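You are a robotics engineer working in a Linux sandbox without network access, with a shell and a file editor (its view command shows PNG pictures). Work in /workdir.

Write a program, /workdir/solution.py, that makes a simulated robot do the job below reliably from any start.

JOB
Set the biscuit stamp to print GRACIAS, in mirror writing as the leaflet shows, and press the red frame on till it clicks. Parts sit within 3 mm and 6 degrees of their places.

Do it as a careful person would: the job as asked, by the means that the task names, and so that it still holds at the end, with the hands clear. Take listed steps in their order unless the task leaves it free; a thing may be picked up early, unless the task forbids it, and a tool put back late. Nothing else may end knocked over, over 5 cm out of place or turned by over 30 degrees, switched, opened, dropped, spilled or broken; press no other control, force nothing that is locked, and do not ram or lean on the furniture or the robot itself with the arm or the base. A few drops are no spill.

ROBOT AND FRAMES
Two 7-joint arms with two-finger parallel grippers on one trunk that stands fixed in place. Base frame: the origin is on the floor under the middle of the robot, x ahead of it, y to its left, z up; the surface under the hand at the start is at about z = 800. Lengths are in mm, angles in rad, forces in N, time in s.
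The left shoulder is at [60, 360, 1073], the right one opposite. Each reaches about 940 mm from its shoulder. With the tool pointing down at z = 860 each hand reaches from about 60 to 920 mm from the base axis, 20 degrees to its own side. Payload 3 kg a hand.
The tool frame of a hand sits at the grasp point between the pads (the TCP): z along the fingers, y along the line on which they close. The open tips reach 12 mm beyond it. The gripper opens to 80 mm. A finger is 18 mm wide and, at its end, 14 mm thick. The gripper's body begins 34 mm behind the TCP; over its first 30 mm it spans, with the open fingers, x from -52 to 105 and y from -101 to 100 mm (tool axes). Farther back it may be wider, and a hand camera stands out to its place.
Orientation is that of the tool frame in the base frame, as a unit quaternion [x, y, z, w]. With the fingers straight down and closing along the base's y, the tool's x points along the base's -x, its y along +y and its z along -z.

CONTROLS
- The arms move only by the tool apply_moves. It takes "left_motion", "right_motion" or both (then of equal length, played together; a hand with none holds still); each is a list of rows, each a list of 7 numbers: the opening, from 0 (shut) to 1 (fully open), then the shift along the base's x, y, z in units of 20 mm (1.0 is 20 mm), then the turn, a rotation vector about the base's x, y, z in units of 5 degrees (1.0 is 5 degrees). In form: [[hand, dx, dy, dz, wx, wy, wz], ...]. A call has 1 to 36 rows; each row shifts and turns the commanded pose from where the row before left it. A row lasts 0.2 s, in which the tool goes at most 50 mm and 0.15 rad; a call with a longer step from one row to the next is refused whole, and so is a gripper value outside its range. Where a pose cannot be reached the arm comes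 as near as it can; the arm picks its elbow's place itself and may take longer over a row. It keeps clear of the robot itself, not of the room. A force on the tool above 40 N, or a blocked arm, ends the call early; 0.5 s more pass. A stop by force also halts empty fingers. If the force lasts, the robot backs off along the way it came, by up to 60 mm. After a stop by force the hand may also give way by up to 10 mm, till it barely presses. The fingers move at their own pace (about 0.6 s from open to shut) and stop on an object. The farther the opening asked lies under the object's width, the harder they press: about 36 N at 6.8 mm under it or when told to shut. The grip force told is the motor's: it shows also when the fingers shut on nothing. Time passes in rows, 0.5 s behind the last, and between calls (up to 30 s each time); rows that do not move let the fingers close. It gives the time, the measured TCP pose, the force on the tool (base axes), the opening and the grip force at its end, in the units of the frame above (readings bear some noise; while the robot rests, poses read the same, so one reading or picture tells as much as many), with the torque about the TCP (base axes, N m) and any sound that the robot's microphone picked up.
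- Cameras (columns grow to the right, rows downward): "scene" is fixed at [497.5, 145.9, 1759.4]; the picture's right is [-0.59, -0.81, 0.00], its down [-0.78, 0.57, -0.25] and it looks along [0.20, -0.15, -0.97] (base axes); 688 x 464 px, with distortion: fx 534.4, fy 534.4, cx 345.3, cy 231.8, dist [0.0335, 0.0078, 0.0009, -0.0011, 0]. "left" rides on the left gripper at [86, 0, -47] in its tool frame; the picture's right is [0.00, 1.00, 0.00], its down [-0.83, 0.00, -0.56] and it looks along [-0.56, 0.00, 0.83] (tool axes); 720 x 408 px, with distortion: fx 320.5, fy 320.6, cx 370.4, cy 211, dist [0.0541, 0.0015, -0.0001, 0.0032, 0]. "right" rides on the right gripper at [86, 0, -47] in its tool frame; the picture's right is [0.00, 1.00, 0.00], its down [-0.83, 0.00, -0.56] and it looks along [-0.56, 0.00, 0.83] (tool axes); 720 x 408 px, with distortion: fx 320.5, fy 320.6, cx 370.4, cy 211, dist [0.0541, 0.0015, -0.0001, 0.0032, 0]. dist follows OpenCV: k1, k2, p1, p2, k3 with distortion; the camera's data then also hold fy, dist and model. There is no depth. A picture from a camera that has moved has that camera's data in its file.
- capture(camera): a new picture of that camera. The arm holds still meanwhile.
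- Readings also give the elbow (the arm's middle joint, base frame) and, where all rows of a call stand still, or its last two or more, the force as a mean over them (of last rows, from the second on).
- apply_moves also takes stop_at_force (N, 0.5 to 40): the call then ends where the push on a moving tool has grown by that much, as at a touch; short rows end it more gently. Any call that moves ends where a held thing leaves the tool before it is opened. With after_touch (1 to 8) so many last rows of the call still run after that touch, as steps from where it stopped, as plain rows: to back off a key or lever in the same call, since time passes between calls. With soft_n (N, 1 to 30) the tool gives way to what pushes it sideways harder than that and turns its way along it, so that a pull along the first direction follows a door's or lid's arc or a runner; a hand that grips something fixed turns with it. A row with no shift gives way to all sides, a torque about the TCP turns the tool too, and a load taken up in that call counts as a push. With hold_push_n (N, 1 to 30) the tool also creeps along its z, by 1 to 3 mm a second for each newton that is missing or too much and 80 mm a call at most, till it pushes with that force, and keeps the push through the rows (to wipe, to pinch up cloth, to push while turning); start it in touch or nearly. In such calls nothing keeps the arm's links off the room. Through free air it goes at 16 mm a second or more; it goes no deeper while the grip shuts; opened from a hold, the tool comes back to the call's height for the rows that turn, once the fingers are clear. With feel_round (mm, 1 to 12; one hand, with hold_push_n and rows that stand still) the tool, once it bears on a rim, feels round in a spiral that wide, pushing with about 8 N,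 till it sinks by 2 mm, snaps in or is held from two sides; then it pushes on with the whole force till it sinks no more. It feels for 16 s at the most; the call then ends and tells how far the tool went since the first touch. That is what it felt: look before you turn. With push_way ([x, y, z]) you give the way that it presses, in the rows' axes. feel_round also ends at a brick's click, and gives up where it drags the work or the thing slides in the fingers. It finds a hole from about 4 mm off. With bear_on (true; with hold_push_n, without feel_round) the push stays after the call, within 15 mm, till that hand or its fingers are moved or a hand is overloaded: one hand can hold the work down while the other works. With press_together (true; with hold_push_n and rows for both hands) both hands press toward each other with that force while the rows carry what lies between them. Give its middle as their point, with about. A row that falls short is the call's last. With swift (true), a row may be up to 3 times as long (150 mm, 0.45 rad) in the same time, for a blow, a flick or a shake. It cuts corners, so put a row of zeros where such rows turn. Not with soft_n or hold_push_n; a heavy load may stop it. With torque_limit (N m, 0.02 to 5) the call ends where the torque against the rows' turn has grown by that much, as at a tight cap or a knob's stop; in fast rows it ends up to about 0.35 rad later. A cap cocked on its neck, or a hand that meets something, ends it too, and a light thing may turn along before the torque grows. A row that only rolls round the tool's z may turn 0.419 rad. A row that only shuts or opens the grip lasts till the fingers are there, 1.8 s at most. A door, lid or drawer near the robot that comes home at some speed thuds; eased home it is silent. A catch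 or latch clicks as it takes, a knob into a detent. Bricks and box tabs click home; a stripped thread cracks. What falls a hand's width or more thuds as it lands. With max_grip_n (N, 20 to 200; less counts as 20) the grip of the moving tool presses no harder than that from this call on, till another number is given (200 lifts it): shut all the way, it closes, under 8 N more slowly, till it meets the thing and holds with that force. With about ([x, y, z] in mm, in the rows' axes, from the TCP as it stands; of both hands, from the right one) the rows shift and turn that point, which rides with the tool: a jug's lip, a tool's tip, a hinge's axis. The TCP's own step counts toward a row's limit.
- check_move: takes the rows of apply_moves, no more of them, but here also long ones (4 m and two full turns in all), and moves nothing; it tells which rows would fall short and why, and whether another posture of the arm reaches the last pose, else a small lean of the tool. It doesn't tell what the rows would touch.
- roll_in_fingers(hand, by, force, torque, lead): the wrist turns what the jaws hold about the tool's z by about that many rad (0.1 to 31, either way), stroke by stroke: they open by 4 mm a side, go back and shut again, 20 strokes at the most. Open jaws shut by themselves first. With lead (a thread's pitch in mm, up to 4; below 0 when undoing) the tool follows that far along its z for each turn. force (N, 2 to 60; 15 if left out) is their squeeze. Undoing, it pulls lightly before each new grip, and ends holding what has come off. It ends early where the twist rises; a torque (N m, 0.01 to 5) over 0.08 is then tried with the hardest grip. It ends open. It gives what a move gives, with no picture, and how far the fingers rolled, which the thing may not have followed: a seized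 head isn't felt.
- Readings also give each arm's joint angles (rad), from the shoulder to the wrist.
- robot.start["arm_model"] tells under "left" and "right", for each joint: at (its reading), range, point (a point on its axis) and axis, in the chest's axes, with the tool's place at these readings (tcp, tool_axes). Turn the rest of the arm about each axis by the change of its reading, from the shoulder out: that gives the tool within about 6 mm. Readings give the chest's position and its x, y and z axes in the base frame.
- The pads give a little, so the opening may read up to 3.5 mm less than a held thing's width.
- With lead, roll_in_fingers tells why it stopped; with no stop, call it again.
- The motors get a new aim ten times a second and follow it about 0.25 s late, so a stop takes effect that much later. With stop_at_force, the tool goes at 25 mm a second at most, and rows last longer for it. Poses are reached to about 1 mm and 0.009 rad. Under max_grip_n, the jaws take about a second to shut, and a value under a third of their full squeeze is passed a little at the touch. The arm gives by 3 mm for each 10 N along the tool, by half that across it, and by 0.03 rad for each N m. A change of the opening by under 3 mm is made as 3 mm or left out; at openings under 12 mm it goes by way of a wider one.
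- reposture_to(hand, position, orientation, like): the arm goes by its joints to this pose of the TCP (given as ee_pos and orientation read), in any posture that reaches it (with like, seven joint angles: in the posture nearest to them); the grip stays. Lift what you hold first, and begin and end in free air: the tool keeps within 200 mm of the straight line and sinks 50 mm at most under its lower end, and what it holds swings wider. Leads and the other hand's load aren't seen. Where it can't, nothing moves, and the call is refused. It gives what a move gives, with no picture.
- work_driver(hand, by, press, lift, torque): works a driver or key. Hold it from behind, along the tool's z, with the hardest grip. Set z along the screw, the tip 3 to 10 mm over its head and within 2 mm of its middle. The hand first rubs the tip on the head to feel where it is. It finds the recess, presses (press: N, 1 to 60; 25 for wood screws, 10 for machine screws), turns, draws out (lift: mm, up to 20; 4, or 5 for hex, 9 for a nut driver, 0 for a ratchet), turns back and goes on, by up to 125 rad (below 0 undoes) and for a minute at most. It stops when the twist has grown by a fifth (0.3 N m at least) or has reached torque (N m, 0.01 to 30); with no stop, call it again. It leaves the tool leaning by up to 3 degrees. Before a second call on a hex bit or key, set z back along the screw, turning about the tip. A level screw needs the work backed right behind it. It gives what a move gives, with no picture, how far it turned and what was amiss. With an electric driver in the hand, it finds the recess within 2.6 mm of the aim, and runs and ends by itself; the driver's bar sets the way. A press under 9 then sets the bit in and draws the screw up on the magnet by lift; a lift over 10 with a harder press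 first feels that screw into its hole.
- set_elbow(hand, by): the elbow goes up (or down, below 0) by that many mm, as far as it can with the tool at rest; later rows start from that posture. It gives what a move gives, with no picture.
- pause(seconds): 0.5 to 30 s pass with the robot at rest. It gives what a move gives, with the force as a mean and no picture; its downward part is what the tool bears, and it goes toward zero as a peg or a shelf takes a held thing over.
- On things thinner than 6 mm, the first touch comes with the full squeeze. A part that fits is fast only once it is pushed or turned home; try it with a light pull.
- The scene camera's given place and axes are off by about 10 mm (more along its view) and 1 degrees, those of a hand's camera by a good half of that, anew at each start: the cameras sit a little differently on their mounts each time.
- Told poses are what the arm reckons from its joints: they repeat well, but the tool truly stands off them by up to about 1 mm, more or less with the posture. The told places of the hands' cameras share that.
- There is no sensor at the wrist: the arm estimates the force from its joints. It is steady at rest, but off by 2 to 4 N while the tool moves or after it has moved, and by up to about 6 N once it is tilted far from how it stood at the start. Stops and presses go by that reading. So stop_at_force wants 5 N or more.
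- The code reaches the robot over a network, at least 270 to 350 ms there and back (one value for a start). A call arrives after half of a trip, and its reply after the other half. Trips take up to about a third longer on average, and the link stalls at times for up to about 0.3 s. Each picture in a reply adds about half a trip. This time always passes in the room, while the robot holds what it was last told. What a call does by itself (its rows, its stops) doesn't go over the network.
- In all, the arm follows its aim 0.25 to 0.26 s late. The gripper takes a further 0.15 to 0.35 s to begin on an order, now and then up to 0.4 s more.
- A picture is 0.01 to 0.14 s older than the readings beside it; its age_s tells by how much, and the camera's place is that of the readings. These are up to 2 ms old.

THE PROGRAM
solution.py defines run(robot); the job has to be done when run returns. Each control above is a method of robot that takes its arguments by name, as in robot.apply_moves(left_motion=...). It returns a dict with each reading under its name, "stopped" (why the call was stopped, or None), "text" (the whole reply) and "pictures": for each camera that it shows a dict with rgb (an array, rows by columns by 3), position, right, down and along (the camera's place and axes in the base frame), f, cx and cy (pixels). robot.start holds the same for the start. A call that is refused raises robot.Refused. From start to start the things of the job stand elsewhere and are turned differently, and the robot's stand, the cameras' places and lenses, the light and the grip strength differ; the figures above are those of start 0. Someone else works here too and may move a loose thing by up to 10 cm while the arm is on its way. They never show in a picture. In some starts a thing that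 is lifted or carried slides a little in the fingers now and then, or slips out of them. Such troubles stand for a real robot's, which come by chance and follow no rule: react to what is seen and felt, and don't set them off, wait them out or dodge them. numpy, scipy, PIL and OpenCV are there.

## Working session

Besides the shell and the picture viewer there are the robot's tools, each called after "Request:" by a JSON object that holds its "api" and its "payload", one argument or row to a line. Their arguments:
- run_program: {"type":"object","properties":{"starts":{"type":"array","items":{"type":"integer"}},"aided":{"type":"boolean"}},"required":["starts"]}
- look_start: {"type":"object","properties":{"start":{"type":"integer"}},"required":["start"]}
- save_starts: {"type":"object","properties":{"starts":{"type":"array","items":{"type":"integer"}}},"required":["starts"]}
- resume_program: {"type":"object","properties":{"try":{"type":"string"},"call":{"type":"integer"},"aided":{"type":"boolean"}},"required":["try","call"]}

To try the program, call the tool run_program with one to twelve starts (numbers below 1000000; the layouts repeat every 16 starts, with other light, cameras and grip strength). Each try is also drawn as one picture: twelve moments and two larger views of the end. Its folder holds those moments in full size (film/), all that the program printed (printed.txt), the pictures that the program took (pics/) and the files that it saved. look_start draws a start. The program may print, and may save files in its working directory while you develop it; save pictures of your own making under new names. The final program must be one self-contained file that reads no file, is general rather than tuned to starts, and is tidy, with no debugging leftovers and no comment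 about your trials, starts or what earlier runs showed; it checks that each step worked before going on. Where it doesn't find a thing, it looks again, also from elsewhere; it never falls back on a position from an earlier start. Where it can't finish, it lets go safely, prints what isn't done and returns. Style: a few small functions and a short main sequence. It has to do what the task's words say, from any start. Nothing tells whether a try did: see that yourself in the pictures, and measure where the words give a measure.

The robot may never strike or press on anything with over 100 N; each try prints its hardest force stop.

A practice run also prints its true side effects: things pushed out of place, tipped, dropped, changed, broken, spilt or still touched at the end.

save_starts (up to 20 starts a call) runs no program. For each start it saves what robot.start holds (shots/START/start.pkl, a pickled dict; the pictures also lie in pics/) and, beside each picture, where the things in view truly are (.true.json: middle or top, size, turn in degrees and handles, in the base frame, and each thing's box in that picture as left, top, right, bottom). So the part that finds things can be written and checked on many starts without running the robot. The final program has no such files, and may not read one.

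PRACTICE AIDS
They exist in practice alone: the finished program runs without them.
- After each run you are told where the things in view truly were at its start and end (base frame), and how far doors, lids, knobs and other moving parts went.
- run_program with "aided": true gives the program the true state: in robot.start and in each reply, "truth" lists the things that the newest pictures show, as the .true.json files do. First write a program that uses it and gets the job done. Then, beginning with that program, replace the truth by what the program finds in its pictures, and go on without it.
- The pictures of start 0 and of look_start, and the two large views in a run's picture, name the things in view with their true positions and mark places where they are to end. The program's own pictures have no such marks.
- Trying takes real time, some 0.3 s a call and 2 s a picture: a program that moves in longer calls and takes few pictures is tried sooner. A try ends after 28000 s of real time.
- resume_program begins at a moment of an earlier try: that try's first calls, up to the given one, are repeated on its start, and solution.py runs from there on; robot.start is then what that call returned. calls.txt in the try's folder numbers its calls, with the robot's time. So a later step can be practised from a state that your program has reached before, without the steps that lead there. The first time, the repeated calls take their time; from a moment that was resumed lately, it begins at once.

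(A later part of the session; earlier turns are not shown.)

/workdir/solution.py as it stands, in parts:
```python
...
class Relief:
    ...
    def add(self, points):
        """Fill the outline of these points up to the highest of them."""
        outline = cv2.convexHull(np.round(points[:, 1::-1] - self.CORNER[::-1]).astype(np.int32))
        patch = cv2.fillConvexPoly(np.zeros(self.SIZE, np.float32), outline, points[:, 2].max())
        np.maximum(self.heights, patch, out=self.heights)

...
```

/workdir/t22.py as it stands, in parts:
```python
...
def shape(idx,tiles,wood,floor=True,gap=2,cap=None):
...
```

View /workdir/runs/036_start307/film.png

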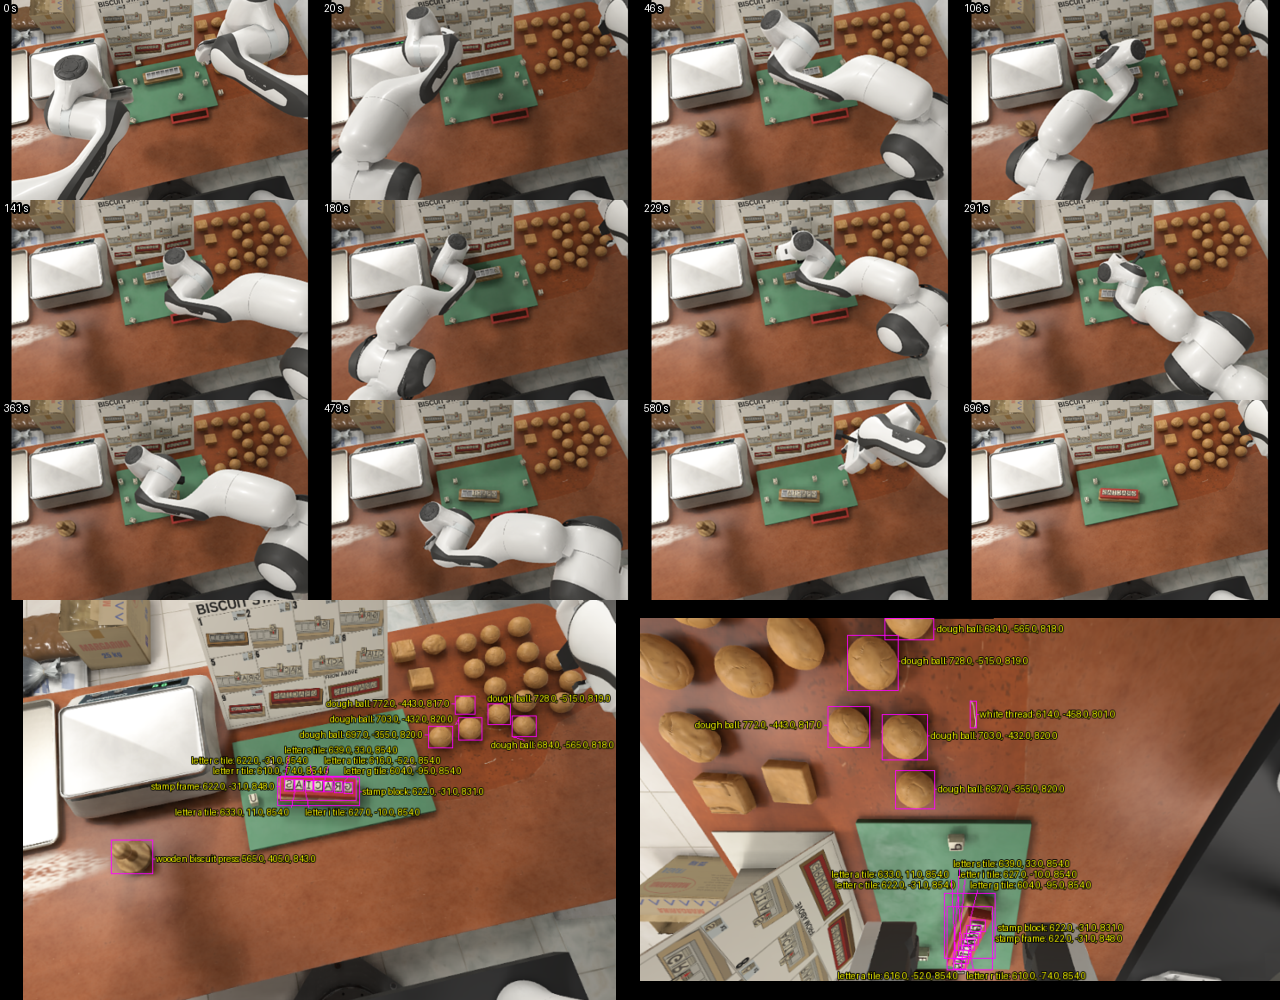

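Request:
{"api": "run_program", "payload": {
  "starts": [309,310,311,312,313],
  "aided": false
}}

```text
start 309: the program ran to its end; ended at 583 s after 262 calls; force stops 0; side effects: none; picture: runs/037_start309/film.png
truly, at the start (base frame, mm): stamp block middle [720.0, -120.0, 831.0], turned -90.0 degrees; letter g tile middle [577.0, -236.0, 824.0], turned 112.0 degrees; letter r tile middle [787.0, -13.0, 824.0], turned -129.0 degrees; letter a tile middle [647.0, -366.0, 812.0], turned -145.0 degrees; letter c tile middle [655.0, 13.0, 824.0], turned 142.0 degrees; letter i tile middle [783.0, -357.0, 809.0], turned -37.0 degrees; letter a tile middle [544.0, -32.0, 824.0], turned 89.0 degrees; letter s tile middle [781.0, -291.0, 824.0], turned -104.0 degrees; stamp frame middle [478.0, -179.0, 810.0], turned 94.0 degrees; letter u tile middle [635.0, 70.0, 824.0], turned -87.0 degrees; letter p tile middle [640.0, -310.0, 824.0], turned 92.0 degrees; wooden biscuit press middle [565.0, 355.0, 843.0], turned 90.0 degrees; dough ball middle [697.0, -405.0, 820.0]; letter e tile middle [720.0, 15.0, 824.0], turned -91.0 degrees; white thread middle [614.0, -508.0, 801.0]; dough ball middle [703.0, -483.0, 820.0]
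truly, at the end (base frame, mm): stamp block middle [723.0, -120.0, 831.0], turned -90.0 degrees; letter g tile middle [723.0, -185.0, 854.0], turned -90.0 degrees; letter r tile middle [723.0, -164.0, 854.0], turned -90.0 degrees; letter a tile middle [724.0, -75.0, 854.0], turned -90.0 degrees; letter c tile middle [723.0, -119.0, 854.0], turned -90.0 degrees; letter i tile middle [724.0, -97.0, 854.0], turned 90.0 degrees; letter a tile middle [723.0, -141.0, 854.0], turned -90.0 degrees; letter s tile middle [724.0, -54.0, 854.0], turned -90.0 degrees; stamp frame middle [723.0, -120.0, 848.0], turned 90.0 degrees; dough ball middle [703.0, -483.0, 820.0]; dough ball middle [697.0, -405.0, 820.0]; white thread middle [614.0, -508.0, 801.0]; wooden biscuit press middle [565.0, 355.0, 843.0], turned 90.0 degrees; dough ball middle [728.0, -565.0, 819.0]; dough ball middle [684.0, -615.0, 818.0]; dough ball middle [772.0, -493.0, 817.0]
The frame has clicked on.

start 310: the program ran to its end; ended at 774 s after 310 calls; force stops 0; side effects: none; picture: runs/037_start310/film.png
truly, at the start (base frame, mm): stamp block middle [530.0, 70.0, 831.0], turned 90.0 degrees; letter g tile middle [495.0, 254.0, 824.0], turned -1.0 degrees; letter r tile middle [475.0, -13.0, 824.0], turned 153.0 degrees; letter a tile middle [627.0, 326.0, 812.0], turned -113.0 degrees; letter c tile middle [723.0, -91.0, 824.0], turned -53.0 degrees; letter i tile middle [676.0, 337.0, 812.0], turned -5.0 degrees; letter a tile middle [495.0, -141.0, 824.0], turned 77.0 degrees; letter s tile middle [476.0, 321.0, 809.0], turned -146.0 degrees; stamp frame middle [758.0, 197.0, 810.0], turned 88.0 degrees; stamp leaflet middle [325.0, 60.0, 933.0], turned 90.0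 degrees; letter p tile middle [610.0, 260.0, 824.0], turned -88.0 degrees; small green board middle [590.0, 70.0, 806.0], turned 90.0 degrees; weighing scale middle [412.0, -350.0, 858.0], turned -90.0 degrees; letter u tile middle [615.0, -120.0, 824.0], turned 93.0 degrees; dough ball middle [553.0, 355.0, 820.0]; letter e tile middle [530.0, -65.0, 824.0], turned 89.0 degrees
truly, at the end (base frame, mm): stamp block middle [581.0, 54.0, 831.0], turned 92.0 degrees; letter g tile middle [579.0, 120.0, 854.0], turned 92.0 degrees; letter r tile middle [580.0, 98.0, 854.0], turned 92.0 degrees; letter a tile middle [581.0, 76.0, 854.0], turned 92.0 degrees; letter c tile middle [582.0, 54.0, 854.0], turned 91.0 degrees; letter i tile middle [582.0, 32.0, 854.0], turned -88.0 degrees; letter a tile middle [584.0, 10.0, 854.0], turned 92.0 degrees; letter s tile middle [584.0, -12.0, 854.0], turned 92.0 degrees; stamp frame middle [581.0, 54.0, 848.0], turned -88.0 degrees; wooden biscuit press middle [685.0, -405.0, 843.0], turned -90.0 degrees; dough ball middle [547.0, 433.0, 820.0]; dough ball middle [566.0, 565.0, 818.0]; dough ball middle [522.0, 515.0, 819.0]; dough ball middle [553.0, 355.0, 820.0]; dough ball middle [478.0, 443.0, 817.0]; dough ball middle [501.0, 591.0, 820.0]
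truly, parts that move: scale tare key slides from 0 (shut) to 2 (open) mm: -0 at the start, -0 to -0 on the way, -0 at the end
Trouble: the block is not where it was
The frame has clicked on.

start 311: the program ran to its end; ended at 552 s after 237 calls; force stops 0; side effects: none; picture: runs/037_start311/film.png
truly, at the start (base frame, mm): stamp block middle [630.0, 70.0, 831.0], turned 90.0 degrees; letter g tile middle [729.0, 344.0, 812.0], turned -104.0 degrees; letter r tile middle [718.0, -71.0, 824.0], turned -175.0 degrees; letter a tile middle [536.0, 198.0, 809.0], turned 155.0 degrees; letter c tile middle [571.0, -123.0, 824.0], turned 171.0 degrees; letter i tile middle [724.0, 223.0, 824.0], turned -110.0 degrees; letter a tile middle [774.0, -135.0, 824.0], turned 171.0 degrees; letter s tile middle [768.0, 242.0, 824.0], turned 94.0 degrees; stamp frame middle [866.0, -12.0, 818.0], turned 14.0 degrees; stamp leaflet middle [422.0, 56.0, 933.0], turned 89.0 degrees; weighing scale middle [512.0, -350.0, 858.0], turned -90.0 degrees; letter p tile middle [710.0, 260.0, 824.0], turned -88.0 degrees; small green board middle [690.0, 70.0, 806.0], turned 90.0 degrees; letter u tile middle [715.0, -120.0, 824.0], turned 93.0 degrees; letter e tile middle [630.0, -65.0, 824.0], turned 89.0 degrees; dough ball middle [653.0, 355.0, 820.0]
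truly, at the end (base frame, mm): stamp block middle [630.0, 71.0, 831.0], turned 90.0 degrees; letter g tile middle [630.0, 137.0, 854.0], turned 90.0 degrees; letter r tile middle [630.0, 115.0, 854.0], turned 90.0 degrees; letter a tile middle [630.0, 27.0, 854.0], turned 90.0 degrees; letter c tile middle [630.0, 71.0, 854.0], turned 90.0 degrees; letter i tile middle [630.0, 49.0, 854.0], turned 90.0 degrees; letter a tile middle [630.0, 93.0, 854.0], turned 90.0 degrees; letter s tile middle [630.0, 5.0, 854.0], turned 90.0 degrees; stamp frame middle [630.0, 71.0, 848.0], turned 90.0 degrees; dough ball middle [622.0, 515.0, 819.0]; dough ball middle [647.0, 433.0, 820.0]; weighing scale middle [512.0, -350.0, 858.0], turned -90.0 degrees; dough ball middle [578.0, 443.0, 817.0]; dough ball middle [545.0, 535.0, 819.0]; dough ball middle [666.0, 565.0, 818.0]; dough ball middle [601.0, 591.0, 820.0]
truly, parts that move: scale tare key slides from 0 (shut) to 2 (open) mm: -0 at the start, -0 to -0 on the way, -0 at the end
The frame has clicked on.

start 312: the program ran to its end; ended at 644 s after 287 calls; force stops 0; side effects: none; picture: runs/037_start312/film.png
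truly, at the start (base frame, mm): stamp block middle [720.0, -120.0, 831.0], turned -90.0 degrees; letter g tile middle [622.0, -238.0, 824.0], turned 61.0 degrees; letter r tile middle [606.0, -92.0, 824.0], turned -36.0 degrees; letter a tile middle [656.0, -367.0, 809.0], turned 143.0 degrees; letter c tile middle [769.0, 1.0, 824.0], turned 77.0 degrees; letter i tile middle [815.0, -280.0, 813.0], turned 97.0 degrees; letter a tile middle [677.0, 55.0, 824.0], turned -2.0 degrees; letter s tile middle [609.0, -179.0, 824.0], turned -3.0 degrees; stamp frame middle [487.0, -10.0, 817.0], turned -65.0 degrees; letter p tile middle [640.0, -310.0, 824.0], turned 92.0 degrees; dough ball middle [697.0, -405.0, 820.0]; wooden biscuit press middle [565.0, 355.0, 843.0], turned 90.0 degrees; small green board middle [660.0, -120.0, 806.0], turned -90.0 degrees; letter u tile middle [635.0, 70.0, 824.0], turned -87.0 degrees; dough ball middle [703.0, -482.0, 820.0]; white thread middle [614.0, -508.0, 801.0]
truly, at the end (base frame, mm): stamp block middle [721.0, -119.0, 831.0], turned -91.0 degrees; letter g tile middle [721.0, -185.0, 854.0], turned -90.0 degrees; letter r tile middle [721.0, -163.0, 854.0], turned -91.0 degrees; letter a tile middle [722.0, -75.0, 854.0], turned -90.0 degrees; letter c tile middle [722.0, -119.0, 854.0], turned -90.0 degrees; letter i tile middle [722.0, -97.0, 854.0], turned -91.0 degrees; letter a tile middle [722.0, -141.0, 854.0], turned -91.0 degrees; letter s tile middle [722.0, -53.0, 854.0], turned 89.0 degrees; stamp frame middle [721.0, -119.0, 848.0], turned -91.0 degrees; dough ball middle [703.0, -482.0, 820.0]; dough ball middle [697.0, -405.0, 820.0]; white thread middle [614.0, -508.0, 801.0]; wooden biscuit press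 middle [565.0, 355.0, 843.0], turned 90.0 degrees; dough ball middle [728.0, -565.0, 819.0]; dough ball middle [684.0, -615.0, 818.0]; dough ball middle [772.0, -493.0, 817.0]
truly, parts that move: scale power key slides from 0 (shut) to 2 (open) mm: -0 at the start, -0 to -0 on the way, -0 at the end
The frame has clicked on.

start 313: the program ran to its end; ended at 859 s after 336 calls; force stops 0; side effects: none; picture: runs/037_start313/film.png
truly, at the start (base frame, mm): stamp block middle [770.0, -70.0, 831.0], turned -90.0 degrees; letter g tile middle [630.0, -338.0, 812.0], turned 71.0 degrees; letter r tile middle [623.0, -26.0, 824.0], turned 32.0 degrees; letter a tile middle [680.0, -321.0, 812.0], turned 146.0 degrees; letter c tile middle [803.0, 113.0, 824.0], turned -28.0 degrees; letter i tile middle [797.0, -260.0, 824.0], turned -172.0 degrees; letter a tile middle [816.0, 64.0, 824.0], turned 135.0 degrees; letter s tile middle [686.0, -141.0, 824.0], turned -2.0 degrees; stamp frame middle [557.0, -7.0, 817.0], turned 90.0 degrees; wooden biscuit press middle [615.0, 405.0, 843.0], turned 90.0 degrees; letter u tile middle [685.0, 120.0, 824.0], turned -87.0 degrees; weighing scale middle [888.0, 350.0, 858.0], turned 90.0 degrees; letter p tile middle [690.0, -260.0, 824.0], turned 92.0 degrees; letter e tile middle [770.0, 65.0, 824.0], turned -91.0 degrees; small green board middle [710.0, -70.0, 806.0], turned -90.0 degrees; dough ball middle [747.0, -355.0, 820.0]
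truly, at the end (base frame, mm): stamp block middle [772.0, -69.0, 831.0], turned -90.0 degrees; letter g tile middle [772.0, -135.0, 854.0], turned -90.0 degrees; letter r tile middle [772.0, -113.0, 854.0], turned -91.0 degrees; letter a tile middle [773.0, -91.0, 854.0], turned -90.0 degrees; letter c tile middle [772.0, -69.0, 854.0], turned -90.0 degrees; letter i tile middle [773.0, -47.0, 854.0], turned -90.0 degrees; letter a tile middle [773.0, -25.0, 854.0], turned -91.0 degrees; letter s tile middle [772.0, -3.0, 854.0], turned -91.0 degrees; stamp frame middle [772.0, -69.0, 848.0], turned 90.0 degrees; wooden biscuit press middle [615.0, 405.0, 843.0], turned 90.0 degrees; white thread middle [664.0, -458.0, 801.0]; dough ball middle [753.0, -433.0, 820.0]; dough ball middle [734.0, -565.0, 818.0]; dough ball middle [778.0, -515.0, 819.0]; dough ball middle [747.0, -355.0, 820.0]; dough ball middle [799.0, -591.0, 820.0]
Trouble: the tile slipped out of the fingers
Trouble: the tile is not where it was
Trouble: the tile is not where it was
The frame has clicked on.
```

```bash
cd /workdir; md5sum solution.py runs/03[67]_*/solution.py | cut -c1-8 | sort | uniq -c
cat > chk.py <<'EOF'
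import numpy as np
# end places as told after the runs: block, then G R A C I A S in pocket order, then frame (x, y, z, yaw)
E = {
304: [(767,-18,831,-89),(767,-84,854,-89),(767,-62,854,-90),(767,-40,854,-89),(767,-19,854,-89),(766,4,854,-90),(766,26,854,-89),(766,48,854,-90),(767,-18,848,-89)],
305: [(531,69,831,90),(531,135,854,90),(531,113,854,90),(531,91,854,90),(531,69,854,89),(532,47,854,-90),(531,25,854,90),(531,3,854,89),(531,69,848,90)],
306: [(772,-119,831,-90),(772,-185,854,-90),(772,-163,854,-90),(772,-141,854,-90),(772,-120,854,-90),(772,-98,854,90),(771,-76,854,-89),(771,-54,854,-89),(772,-119,848,90)],
307: [(622,-31,831,-105),(604,-95,854,-105),(610,-74,854,-105),(616,-52,854,-105),(622,-31,854,-105),(627,-10,854,75),(633,11,854,-105),(639,33,854,-105),(622,-31,848,75)],
308: [(722,-19,831,-90),(722,-84,854,-90),(722,-63,854,-90),(722,-41,854,-92),(722,-19,854,-91),(722,3,854,-91),(722,25,854,-91),(723,47,854,90),(722,-19,848,90)],
309: [(723,-120,831,-90),(723,-185,854,-90),(723,-164,854,-90),(723,-141,854,-90),(723,-119,854,-90),(724,-97,854,90),(724,-75,854,-90),(724,-54,854,-90),(723,-120,848,90)],
310: [(581,54,831,92),(579,120,854,92),(580,98,854,92),(581,76,854,92),(582,54,854,91),(582,32,854,-88),(584,10,854,92),(584,-12,854,92),(581,54,848,-88)],
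311: [(630,71,831,90),(630,137,854,90),(630,115,854,90),(630,93,854,90),(630,71,854,90),(630,49,854,90),(630,27,854,90),(630,5,854,90),(630,71,848,90)],
312: [(721,-119,831,-91),(721,-185,854,-90),(721,-163,854,-91),(722,-141,854,-91),(722,-119,854,-90),(722,-97,854,-91),(722,-75,854,-90),(722,-53,854,89),(721,-119,848,-91)],
313: [(772,-69,831,-90),(772,-135,854,-90),(772,-113,854,-91),(773,-91,854,-90),(772,-69,854,-90),(773,-47,854,-90),(773,-25,854,-91),(772,-3,854,-91),(772,-69,848,90)]}
for s, (b, *parts) in E.items():
    a = np.radians(b[3]); want = [(x, 23) for x in range(66, -67, -22)] + [(0, 17)]
    d = [np.linalg.norm(np.subtract(p[:3], np.add(b[:3], (x*np.cos(a), x*np.sin(a), z)))) for p, (x, z) in zip(parts, want)]
    t = [abs((p[3]-b[3]+m/2) % m - m/2) for p, m in zip(parts, (360,360,360,360,180,360,180,180))]
    print(s, 'worst %.1f mm %.0f deg' % (max(d), max(t)))
EOF
python3 chk.py
python3 - <<'EOF'
import glob, cv2, numpy as np
ims=[]
for r in sorted(glob.glob('/workdir/runs/03[67]_start*')):
    f=sorted(glob.glob(r+'/pics/*.png'))[-1]; im=cv2.imread(f)
    im=cv2.resize(im,(720,408))[20:380,140:600].copy(); cv2.putText(im,r[-3:],(5,20),0,.7,(0,255,255),2); ims.append(im)
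ims+= [ims[0]*0]*2
import os
if os.path.exists('/workdir/v/a.png'): os.remove('/workdir/v/a.png')
cv2.imwrite('/workdir/v/a.png',np.concatenate([np.concatenate(ims[i:i+4],1) for i in range(0,12,4)]))
EOF
```

```text
     11 fce074dd
304 worst 1.2 mm 1 deg
305 worst 1.0 mm 1 deg
306 worst 1.4 mm 1 deg
307 worst 1.0 mm 0 deg
308 worst 1.0 mm 2 deg
309 worst 1.4 mm 0 deg
310 worst 1.5 mm 1 deg
311 worst 0.0 mm 0 deg
312 worst 1.4 mm 1 deg
313 worst 1.0 mm 1 deg
```

View /workdir/v/a.png

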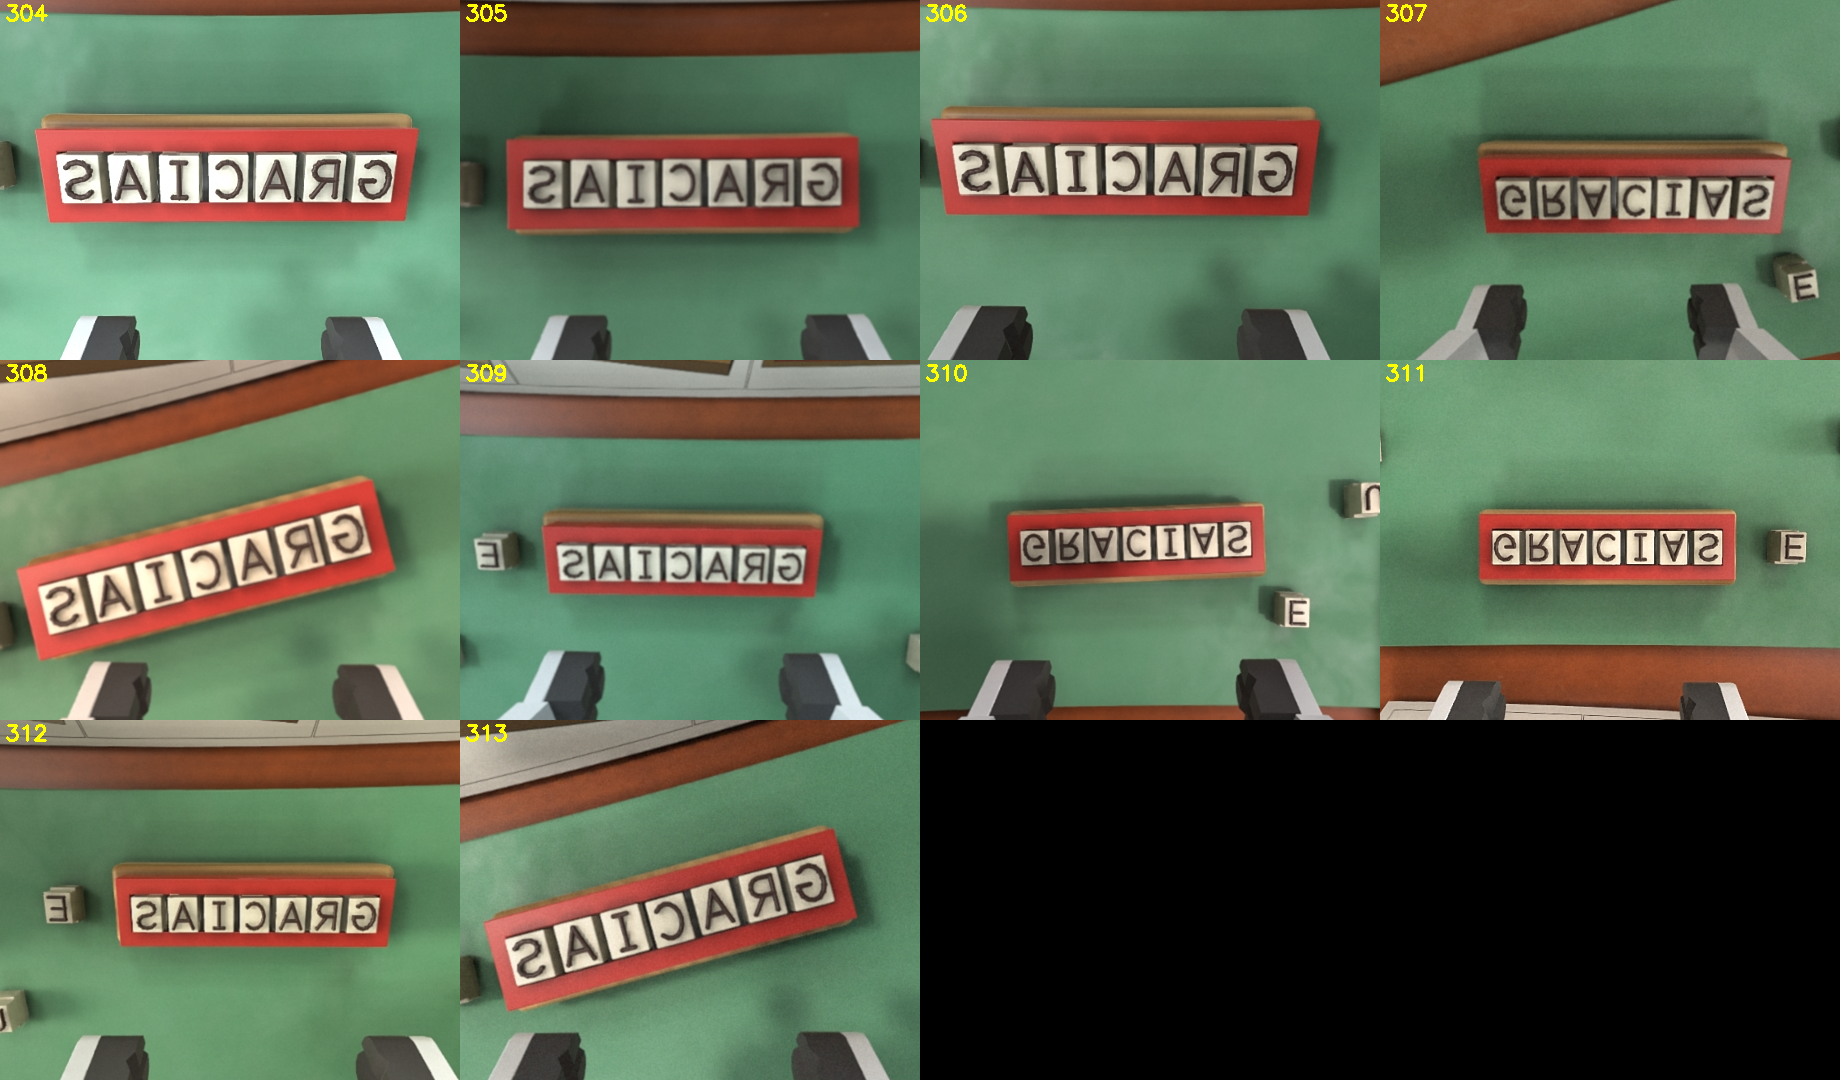

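Request:
{"api": "run_program", "payload": {
  "starts": [314,315,316,317,318,319],
  "aided": false
}}

```text
start 314: the program ran to its end; ended at 501 s after 216 calls; force stops 0; side effects: none; picture: runs/038_start314/film.png
truly, at the start (base frame, mm): stamp block middle [501.0, -108.0, 830.0], turned 163.0 degrees; letter g tile middle [743.0, -305.0, 824.0], turned -54.0 degrees; letter r tile middle [590.0, 78.0, 824.0], turned -136.0 degrees; letter a tile middle [694.0, -355.0, 816.0], turned -1.0 degrees; letter c tile middle [665.0, 27.0, 824.0], turned -37.0 degrees; letter i tile middle [702.0, -311.0, 824.0], turned -175.0 degrees; letter a tile middle [629.0, -13.0, 824.0], turned 94.0 degrees; letter s tile middle [582.0, -380.0, 812.0], turned -77.0 degrees; stamp frame middle [518.0, -251.0, 822.0], turned 43.0 degrees; wooden biscuit press middle [565.0, 355.0, 843.0], turned 90.0 degrees; letter p tile middle [640.0, -310.0, 824.0], turned 92.0 degrees; letter u tile middle [635.0, 70.0, 824.0], turned -87.0 degrees; small green board middle [660.0, -120.0, 806.0], turned -90.0 degrees; dough ball middle [697.0, -405.0, 820.0]; letter e tile middle [720.0, 15.0, 824.0], turned -91.0 degrees; weighing scale middle [838.0, 300.0, 858.0], turned 90.0 degrees
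truly, at the end (base frame, mm): stamp block middle [619.0, -81.0, 831.0], turned -180.0 degrees; letter g tile middle [685.0, -81.0, 854.0], turned 0.0 degrees; letter r tile middle [663.0, -80.0, 854.0], turned 0.0 degrees; letter a tile middle [575.0, -81.0, 854.0], turned 0.0 degrees; letter c tile middle [619.0, -81.0, 854.0], turned 0.0 degrees; letter i tile middle [597.0, -80.0, 854.0], turned 179.0 degrees; letter a tile middle [642.0, -80.0, 854.0], turned 0.0 degrees; letter s tile middle [554.0, -81.0, 854.0], turned 0.0 degrees; stamp frame middle [619.0, -81.0, 848.0], turned 0.0 degrees; dough ball middle [703.0, -483.0, 820.0]; dough ball middle [697.0, -405.0, 820.0]; white thread middle [614.0, -508.0, 801.0]; dough ball middle [728.0, -565.0, 819.0]; dough ball middle [684.0, -615.0, 818.0]; dough ball middle [772.0, -493.0, 817.0]; letter p tile middle [640.0, -310.0, 824.0], turned 92.0 degrees
The frame has clicked on.

start 315: the program ran to its end; ended at 562 s after 255 calls; force stops 0; side effects: none; picture: runs/038_start315/film.png
truly, at the start (base frame, mm): stamp block middle [728.0, 105.0, 831.0], turned -82.0 degrees; letter g tile middle [597.0, 322.0, 813.0], turned 133.0 degrees; letter r tile middle [502.0, 11.0, 824.0], turned 15.0 degrees; letter a tile middle [494.0, 219.0, 824.0], turned -63.0 degrees; letter c tile middle [451.0, -88.0, 824.0], turned 177.0 degrees; letter i tile middle [622.0, 345.0, 812.0], turned -40.0 degrees; letter a tile middle [595.0, -29.0, 824.0], turned 170.0 degrees; letter s tile middle [533.0, 112.0, 824.0], turned -13.0 degrees; stamp frame middle [650.0, 70.0, 822.0], turned 90.0 degrees; letter p tile middle [610.0, 260.0, 824.0], turned -88.0 degrees; dough ball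 middle [553.0, 355.0, 820.0]; letter u tile middle [615.0, -120.0, 824.0], turned 93.0 degrees; letter e tile middle [530.0, -65.0, 824.0], turned 89.0 degrees; weighing scale middle [412.0, -350.0, 858.0], turned -90.0 degrees; small green board middle [590.0, 70.0, 806.0], turned 90.0 degrees; stamp leaflet middle [325.0, 60.0, 933.0], turned 90.0 degrees
truly, at the end (base frame, mm): stamp block middle [792.0, 129.0, 819.0], turned -90.0 degrees; letter g tile middle [792.0, 196.0, 842.0], turned 90.0 degrees; letter r tile middle [793.0, 174.0, 842.0], turned 90.0 degrees; letter a tile middle [793.0, 85.0, 842.0], turned 90.0 degrees; letter c tile middle [792.0, 130.0, 842.0], turned 90.0 degrees; letter i tile middle [792.0, 108.0, 842.0], turned -90.0 degrees; letter a tile middle [793.0, 152.0, 842.0], turned 90.0 degrees; letter s tile middle [792.0, 64.0, 842.0], turned 89.0 degrees; stamp frame middle [792.0, 129.0, 836.0], turned 90.0 degrees; wooden biscuit press middle [685.0, -405.0, 843.0], turned -90.0 degrees; dough ball middle [547.0, 433.0, 820.0]; dough ball middle [566.0, 565.0, 818.0]; dough ball middle [522.0, 515.0, 819.0]; dough ball middle [553.0, 355.0, 820.0]; dough ball middle [478.0, 443.0, 817.0]; dough ball middle [501.0, 591.0, 820.0]
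The frame has clicked on.

start 316: the program ran to its end; ended at 494 s after 220 calls; force stops 0; side effects: none; picture: runs/038_start316/film.png
truly, at the start (base frame, mm): stamp block middle [526.0, 62.0, 831.0], turned 76.0 degrees; letter g tile middle [653.0, 355.0, 812.0], turned 10.0 degrees; letter r tile middle [714.0, 50.0, 824.0], turned 9.0 degrees; letter a tile middle [491.0, 217.0, 824.0], turned -42.0 degrees; letter c tile middle [667.0, -121.0, 824.0], turned 126.0 degrees; letter i tile middle [653.0, 196.0, 824.0], turned -180.0 degrees; letter a tile middle [462.0, -138.0, 824.0], turned 119.0 degrees; letter s tile middle [649.0, 314.0, 812.0], turned 70.0 degrees; stamp frame middle [761.0, 142.0, 819.0], turned 31.0 degrees; weighing scale middle [412.0, -350.0, 858.0], turned -90.0 degrees; letter p tile middle [610.0, 260.0, 824.0], turned -88.0 degrees; letter e tile middle [530.0, -65.0, 824.0], turned 89.0 degrees; letter u tile middle [615.0, -120.0, 824.0], turned 93.0 degrees; small green board middle [590.0, 70.0, 806.0], turned 90.0 degrees; dough ball middle [553.0, 355.0, 820.0]; stamp leaflet middle [325.0, 60.0, 933.0], turned 90.0 degrees
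truly, at the end (base frame, mm): stamp block middle [528.0, 61.0, 831.0], turned 76.0 degrees; letter g tile middle [544.0, 125.0, 854.0], turned 77.0 degrees; letter r tile middle [539.0, 104.0, 854.0], turned 77.0 degrees; letter a tile middle [533.0, 82.0, 854.0], turned 77.0 degrees; letter c tile middle [528.0, 61.0, 854.0], turned 77.0 degrees; letter i tile middle [523.0, 40.0, 854.0], turned 76.0 degrees; letter a tile middle [517.0, 18.0, 854.0], turned 77.0 degrees; letter s tile middle [512.0, -4.0, 854.0], turned -104.0 degrees; stamp frame middle [528.0, 61.0, 848.0], turned 76.0 degrees; wooden biscuit press middle [685.0, -405.0, 843.0], turned -90.0 degrees; dough ball middle [547.0, 433.0, 820.0]; dough ball middle [566.0, 565.0, 818.0]; dough ball middle [522.0, 515.0, 819.0]; dough ball middle [553.0, 355.0, 820.0]; dough ball middle [478.0, 443.0, 817.0]; dough ball middle [501.0, 591.0, 820.0]
The frame has clicked on.

start 317: the program ran to its end; ended at 995 s after 400 calls; force stops 0; side effects: ls a5 on the floor; stamp leaflet is still touched; picture: runs/038_start317/film.png
truly, at the start (base frame, mm): stamp block middle [813.0, 38.0, 819.0], turned -90.0 degrees; letter g tile middle [603.0, 177.0, 824.0], turned -23.0 degrees; letter r tile middle [733.0, -158.0, 824.0], turned 163.0 degrees; letter a tile middle [658.0, 96.0, 824.0], turned 62.0 degrees; letter c tile middle [776.0, -154.0, 824.0], turned -55.0 degrees; letter i tile middle [648.0, 261.0, 812.0], turned 28.0 degrees; letter a tile middle [485.0, -146.0, 809.0], turned 105.0 degrees; letter s tile middle [544.0, 197.0, 824.0], turned 60.0 degrees; stamp frame middle [807.0, 252.0, 810.0], turned -93.0 degrees; letter p tile middle [660.0,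 210.0, 824.0], turned -88.0 degrees; dough ball middle [603.0, 305.0, 820.0]; letter e tile middle [580.0, -115.0, 824.0], turned 89.0 degrees; small green board middle [640.0, 20.0, 806.0], turned 90.0 degrees; stamp leaflet middle [375.0, 10.0, 933.0], turned 90.0 degrees; weighing scale middle [462.0, -400.0, 858.0], turned -90.0 degrees; letter u tile middle [665.0, -170.0, 824.0], turned 92.0 degrees
truly, at the end (base frame, mm): 
truly, parts that move: scale tare key slides from 0 (shut) to 2 (open) mm: -0 at the start, -0 to -0 on the way, -0 at the end
Trouble: something is in the way of the block
Trouble: the block slipped out of the fingers
Trouble: the block is not to be seen
Trouble: the block is not to be seen
Trouble: the block is not to be seen
Trouble: the block is not to be seen
Trouble: the block is not to be seen
Trouble: the block is not to be seen
Trouble: the block is not to be seen
Trouble: the block is not to be seen
Trouble: the block is not to be seen
Trouble: the block is not to be seen
Trouble: the block is not to be seen
Trouble: the block is not to be seen
Not seen in their pockets: G R A C I A S
Not done: the frame is not pressed on.

start 318: the program ran to its end; ended at 553 s after 249 calls; force stops 0; side effects: none; picture: runs/038_start318/film.png
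truly, at the start (base frame, mm): stamp block middle [624.0, -41.0, 831.0], turned 102.0 degrees; letter g tile middle [899.0, -175.0, 824.0], turned 152.0 degrees; letter r tile middle [891.0, 94.0, 824.0], turned -80.0 degrees; letter a tile middle [757.0, -115.0, 824.0], turned -7.0 degrees; letter c tile middle [729.0, 64.0, 824.0], turned -115.0 degrees; letter i tile middle [719.0, -101.0, 824.0], turned -91.0 degrees; letter a tile middle [721.0, 127.0, 824.0], turned -109.0 degrees; letter s tile middle [847.0, -261.0, 812.0], turned -150.0 degrees; stamp frame middle [605.0, -253.0, 817.0], turned -178.0 degrees; letter p tile middle [740.0, -210.0, 824.0], turned 92.0 degrees; dough ball middle [797.0, -305.0, 820.0]; white thread middle [714.0, -408.0, 801.0]; dough ball middle [803.0, -383.0, 820.0]; letter u tile middle [735.0, 170.0, 824.0], turned -87.0 degrees; dough ball middle [872.0, -393.0, 817.0]; dough ball middle [828.0, -465.0, 819.0]
truly, at the end (base frame, mm): stamp block middle [660.0, -38.0, 831.0], turned 90.0 degrees; letter g tile middle [660.0, -104.0, 854.0], turned -91.0 degrees; letter r tile middle [660.0, -82.0, 854.0], turned -90.0 degrees; letter a tile middle [660.0, 6.0, 854.0], turned -90.0 degrees; letter c tile middle [660.0, -38.0, 854.0], turned -90.0 degrees; letter i tile middle [660.0, -16.0, 854.0], turned -90.0 degrees; letter a tile middle [660.0, -60.0, 854.0], turned -90.0 degrees; letter s tile middle [660.0, 28.0, 854.0], turned -90.0 degrees; stamp frame middle [660.0, -38.0, 848.0], turned -90.0 degrees; wooden biscuit press middle [665.0, 455.0, 843.0], turned 90.0 degrees; white thread middle [714.0, -408.0, 801.0]; dough ball middle [784.0, -515.0, 818.0]; dough ball middle [803.0, -383.0, 820.0]; dough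 ball middle [828.0, -465.0, 819.0]; dough ball middle [849.0, -541.0, 820.0]; dough ball middle [797.0, -305.0, 820.0]
truly, parts that move: scale tare key slides from 0 (shut) to 2 (open) mm: -0 at the start, -0 to -0 on the way, -0 at the end
Trouble: the tile is not where it was
The frame has clicked on.

start 319: the program ran to its end; ended at 521 s after 231 calls; force stops 0; side effects: none; picture: runs/038_start319/film.png
truly, at the start (base frame, mm): stamp block middle [712.0, -27.0, 831.0], turned -91.0 degrees; letter g tile middle [682.0, -167.0, 824.0], turned -83.0 degrees; letter r tile middle [604.0, 124.0, 824.0], turned 142.0 degrees; letter a tile middle [648.0, -117.0, 824.0], turned 25.0 degrees; letter c tile middle [789.0, 7.0, 824.0], turned -53.0 degrees; letter i tile middle [742.0, -246.0, 824.0], turned -9.0 degrees; letter a tile middle [522.0, 97.0, 824.0], turned -39.0 degrees; letter s tile middle [763.0, -167.0, 824.0], turned -125.0 degrees; stamp frame middle [508.0, -132.0, 821.0], turned -112.0 degrees; letter u tile middle [631.0, 165.0, 824.0], turned -89.0 degrees; letter p tile middle [628.0, -215.0, 824.0], turned 91.0 degrees; dough ball middle [697.0, -305.0, 820.0]; letter e tile middle [715.0, 108.0, 824.0], turned -92.0 degrees; dough ball middle [703.0, -383.0, 820.0]; white thread middle [614.0, -408.0, 801.0]; small green board middle [652.0, -25.0, 806.0], turned -91.0 degrees
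truly, at the end (base frame, mm): stamp block middle [707.0, -26.0, 831.0], turned -90.0 degrees; letter g tile middle [706.0, -92.0, 854.0], turned -90.0 degrees; letter r tile middle [707.0, -70.0, 854.0], turned -90.0 degrees; letter a tile middle [707.0, 18.0, 854.0], turned -91.0 degrees; letter c tile middle [707.0, -26.0, 854.0], turned -90.0 degrees; letter i tile middle [707.0, -3.0, 854.0], turned -90.0 degrees; letter a tile middle [707.0, -48.0, 854.0], turned -90.0 degrees; letter s tile middle [707.0, 40.0, 854.0], turned -90.0 degrees; stamp frame middle [707.0, -26.0, 848.0], turned -90.0 degrees; wooden biscuit press middle [565.0, 455.0, 843.0], turned 90.0 degrees; dough ball middle [684.0, -515.0, 818.0]; dough ball middle [728.0, -465.0, 819.0]; dough ball middle [703.0, -383.0, 820.0]; white thread middle [614.0, -408.0, 801.0]; dough ball middle [749.0, -541.0, 820.0]; weighing scale middle [838.0, 400.0, 858.0], turned 90.0 degrees
Trouble: the tile is not where it was
Trouble: the frame is not where it was
Trouble: the frame is not where it was
Trouble: the frame is not where it was
The frame has clicked on.
```

View /workdir/runs/038_start317/film.png

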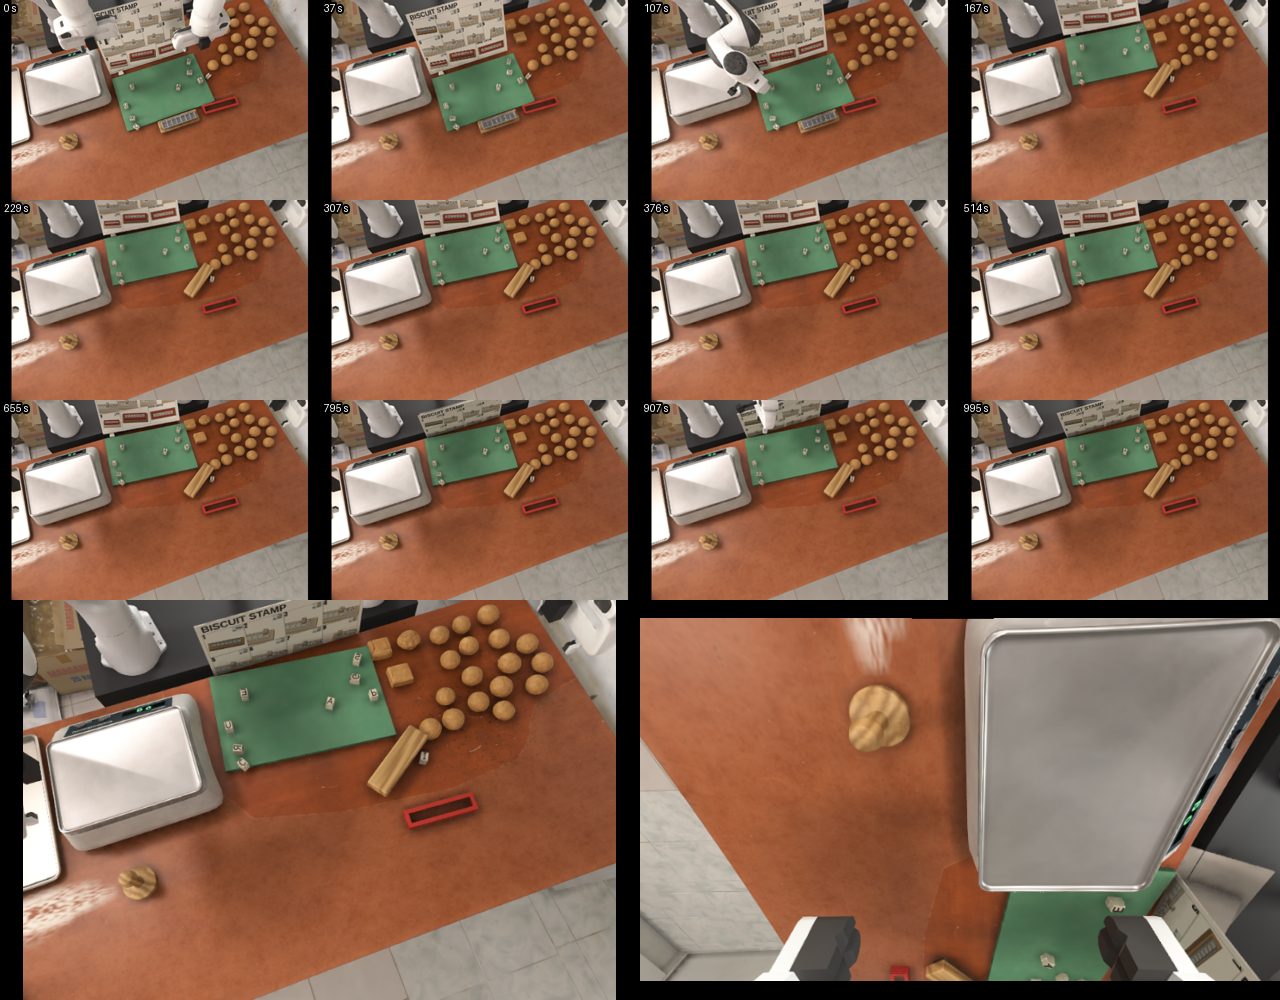

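```bash
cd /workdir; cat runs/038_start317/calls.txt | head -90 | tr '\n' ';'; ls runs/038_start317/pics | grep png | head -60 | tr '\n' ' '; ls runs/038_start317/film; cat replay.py
```

```text
1 3.5 s apply_moves;2 7.4 s apply_moves;3 7.7 s capture;4 8.1 s capture;5 8.6 s capture;6 14.1 s apply_moves;7 14.4 s capture;8 18.3 s apply_moves;9 18.6 s capture;10 23.1 s apply_moves;11 23.4 s capture;12 27.0 s apply_moves;13 27.2 s capture;14 31.3 s apply_moves;15 31.6 s capture;16 37.3 s apply_moves;17 41.6 s apply_moves;18 41.8 s capture;19 46.4 s apply_moves;20 46.6 s capture;21 50.0 s apply_moves;22 50.3 s capture;23 53.8 s apply_moves;24 54.1 s capture;25 59.1 s apply_moves;26 61.4 s reposture_to;27 61.6 s capture;28 69.0 s apply_moves;29 101.3 s apply_moves;30 101.6 s capture;31 106.6 s apply_moves;32 106.9 s capture;33 111.4 s apply_moves;34 111.7 s capture;35 116.8 s apply_moves;36 117.1 s capture;37 123.1 s apply_moves;38 141.1 s apply_moves;39 141.4 s capture;40 143.4 s apply_moves;41 146.2 s apply_moves;42 148.1 s apply_moves;43 149.5 s apply_moves;44 152.1 s apply_moves;45 154.2 s apply_moves;46 155.6 s apply_moves;47 157.1 s apply_moves;48 158.1 s apply_moves;49 164.6 s apply_moves;50 166.8 s reposture_to;51 167.1 s capture;52 167.6 s capture;53 168.0 s capture;54 172.3 s apply_moves;55 173.8 s reposture_to;56 174.1 s capture;57 178.7 s apply_moves;58 178.9 s capture;59 182.7 s apply_moves;60 182.9 s capture;61 186.3 s apply_moves;62 186.6 s capture;63 191.3 s apply_moves;64 191.7 s capture;65 198.3 s apply_moves;66 200.4 s reposture_to;67 204.7 s apply_moves;68 204.9 s capture;69 209.5 s apply_moves;70 209.8 s capture;71 213.3 s apply_moves;72 213.6 s capture;73 216.9 s apply_moves;74 217.2 s capture;75 222.2 s apply_moves;76 222.5 s capture;77 229.4 s apply_moves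;78 231.8 s reposture_to;79 234.0 s capture;80 234.4 s capture;81 234.8 s capture;82 239.3 s apply_moves;83 241.0 s reposture_to;84 241.2 s capture;85 245.8 s apply_moves;86 247.4 s reposture_to;87 247.7 s capture;88 251.7 s apply_moves;89 251.9 s capture;90 255.3 s apply_moves;000_left.png 000_right.png 000_scene.png 004_scene.png 005_left.png 006_right.png 009_left.png 011_left.png 014_left.png 016_left.png 019_left.png 023_right.png 026_right.png 028_right.png 031_right.png 035_right.png 040_right.png 042_right.png 045_right.png 048_right.png 053_left.png 068_scene.png 069_left.png 070_right.png 073_left.png 076_left.png 078_left.png 080_left.png 083_left.png 088_right.png 090_right.png 092_right.png 095_right.png 097_right.png 101_scene.png 102_left.png 103_right.png 106_left.png 110_left.png 112_left.png 115_left.png 118_left.png 124_right.png 126_right.png 129_right.png 131_right.png 134_right.png 136_scene.png 137_left.png 138_right.png 140_left.png 143_left.png 145_left.png 149_left.png 151_left.png 156_right.png 158_right.png 160_right.png 162_right.png 164_right.png 00_0s.png
01_37s.png
02_107s.png
03_167s.png
04_229s.png
05_307s.png
06_376s.png
07_514s.png
08_655s.png
09_795s.png
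10_907s.png
11_995s.png
# offline replay of logged surveys
from off import *
import off, re
def full(verbose=False):
    S=lib('a_geom b_view c_find d_arm e_plan f_job')
    def f(x):
        if isinstance(x,(tuple,list)): return '('+' '.join(map(f,x))+')'
        if isinstance(x,np.ndarray): return '['+' '.join('%.1f'%v for v in x.ravel())+']'
        return '%.2f'%x if isinstance(x,float) else str(x)
    S.note=(lambda *a:print(' '.join(map(f,a)))) if verbose else (lambda *a:None)
    S.kind=lambda t:'tile '+(t.letter or '?') if t.shape is S.TILE else t.shape.name
    return S
def data(run):
    if run not in off._D: off._D[run]=pickle.load(open(f'runs/{run}/log.pkl','rb'))
    return off._D[run]
def surveys(run): return [k for k,l in enumerate(data(run)['log']) if l['cam']=='scene']
def tour_at(S,run,k0,fresh=False):
    """bench and the views of the tour that begins with picture k0"""
    D=data(run)
    class R:
        start=D['start'] if 'left' in D['start'].get('pictures',{}) else pickle.load(open('shots/%s/start.pkl'%run.split('start')[1],'rb'))
        def capture(s,camera): return dict(pictures={camera:s.pic})
    r=R(); b=S.Bench(r); A={a.name:a for a in b.arms}; views=[]; T={}
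    for c in [b.scene]+[a.camera for a in b.arms]:
        if not fresh: c.mount,c.cast=cams(D['log'][k0]['st'],c.name)
    new=int(run[:3])>28
    for l in D['log'][k0:k0+11+2*new]:
        r.pic=dict(l['pic']); r.pic['rgb']=cv2.imdecode(r.pic['rgb'],1)
        if l['cam']=='scene':
            views.append(b.scene.look())
            for a in b.arms: a.read(l['r']); a.mask(views[0])
        else: A[l['cam']].read(l['r']); views.append(A[l['cam']].look())
        views[-1].raw=r.pic['rgb']
        for t in l['truth'] or []: T[(t['name'],tuple(np.round(np.array(t['centre'])/5)))]=t
    for a in b.arms: a.pose=S.shift(620,480*a.side,1130)@S.turn(z=-90*a.side)@S.DOWN; a.width=80
    b.truth=list(T.values()); b.views=views; b.tour=lambda *a:list(views); b.look_round=lambda *a:[S.copy(views[0])]
    return b
def bench_at(S,run,k0):
    b=tour_at(S,run,k0); b.survey(); return b
def topview(S,b,name='v/a.png',extra=()):
    """relief in board axes"""
    P=S.apply(b.board.pose,S.grid(np.arange(-460,460),np.arange(-400,300),0)); r=b.relief(); h=r.under(P,r.heights)
    im=cv2.applyColorMap(np.uint8(np.clip((h-800)*2,0,255)),cv2.COLORMAP_JET).transpose(1,0,2)[::-1].copy()
    for t in b.loose:
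        p=S.apply(S.inv(b.board.pose),t.place); cv2.putText(im,S.kind(t).replace('tile ',''),(int(p[0]+470),int(300-p[1])),0,.5,(255,255,255))
    return im
```

```bash
cd /workdir; rm -f v/a.png; python3 - <<'EOF'
import cv2, numpy as np
d='/workdir/runs/038_start317/pics/'
ims=[]
for f in ['004_scene','048_right','053_left','068_scene']:
    im=cv2.imread(d+f+'.png'); im=cv2.resize(im,(int(im.shape[1]*500/im.shape[0]),500)); im=np.pad(im,((0,0),(0,900-im.shape[1]),(0,0))); cv2.putText(im,f,(5,20),0,.7,(0,255,255),2); ims.append(im)
cv2.imwrite('/workdir/v/a.png',np.concatenate([np.concatenate(ims[i:i+2],1) for i in (0,2)]))
EOF
cat runs/038_start317/pics/053_left.json; cat resume.txt | tail -3; ls runs | grep -E "start(13|29|45|205|221)$"
```

```text
{"position": [811.7, 11.8, 948.1], "right": [-0.9999, 0.0054, -0.011], "down": [0.0024, 0.9698, 0.2439], "along": [0.012, 0.2439, -0.9697], "f": 320.5, "cx": 370.4, "cy": 211.0, "fy": 320.6, "dist": [0.0541, 0.0015, -0.0001, 0.0032, 0], "model": "radial", "age_s": 0.024}025_start2 880.5
025_start4 1186.3
025_start11 1431.2
009_start13
012_start13
022_start13
023_start13
025_start13
028_start29
033_start205
035_start221
```

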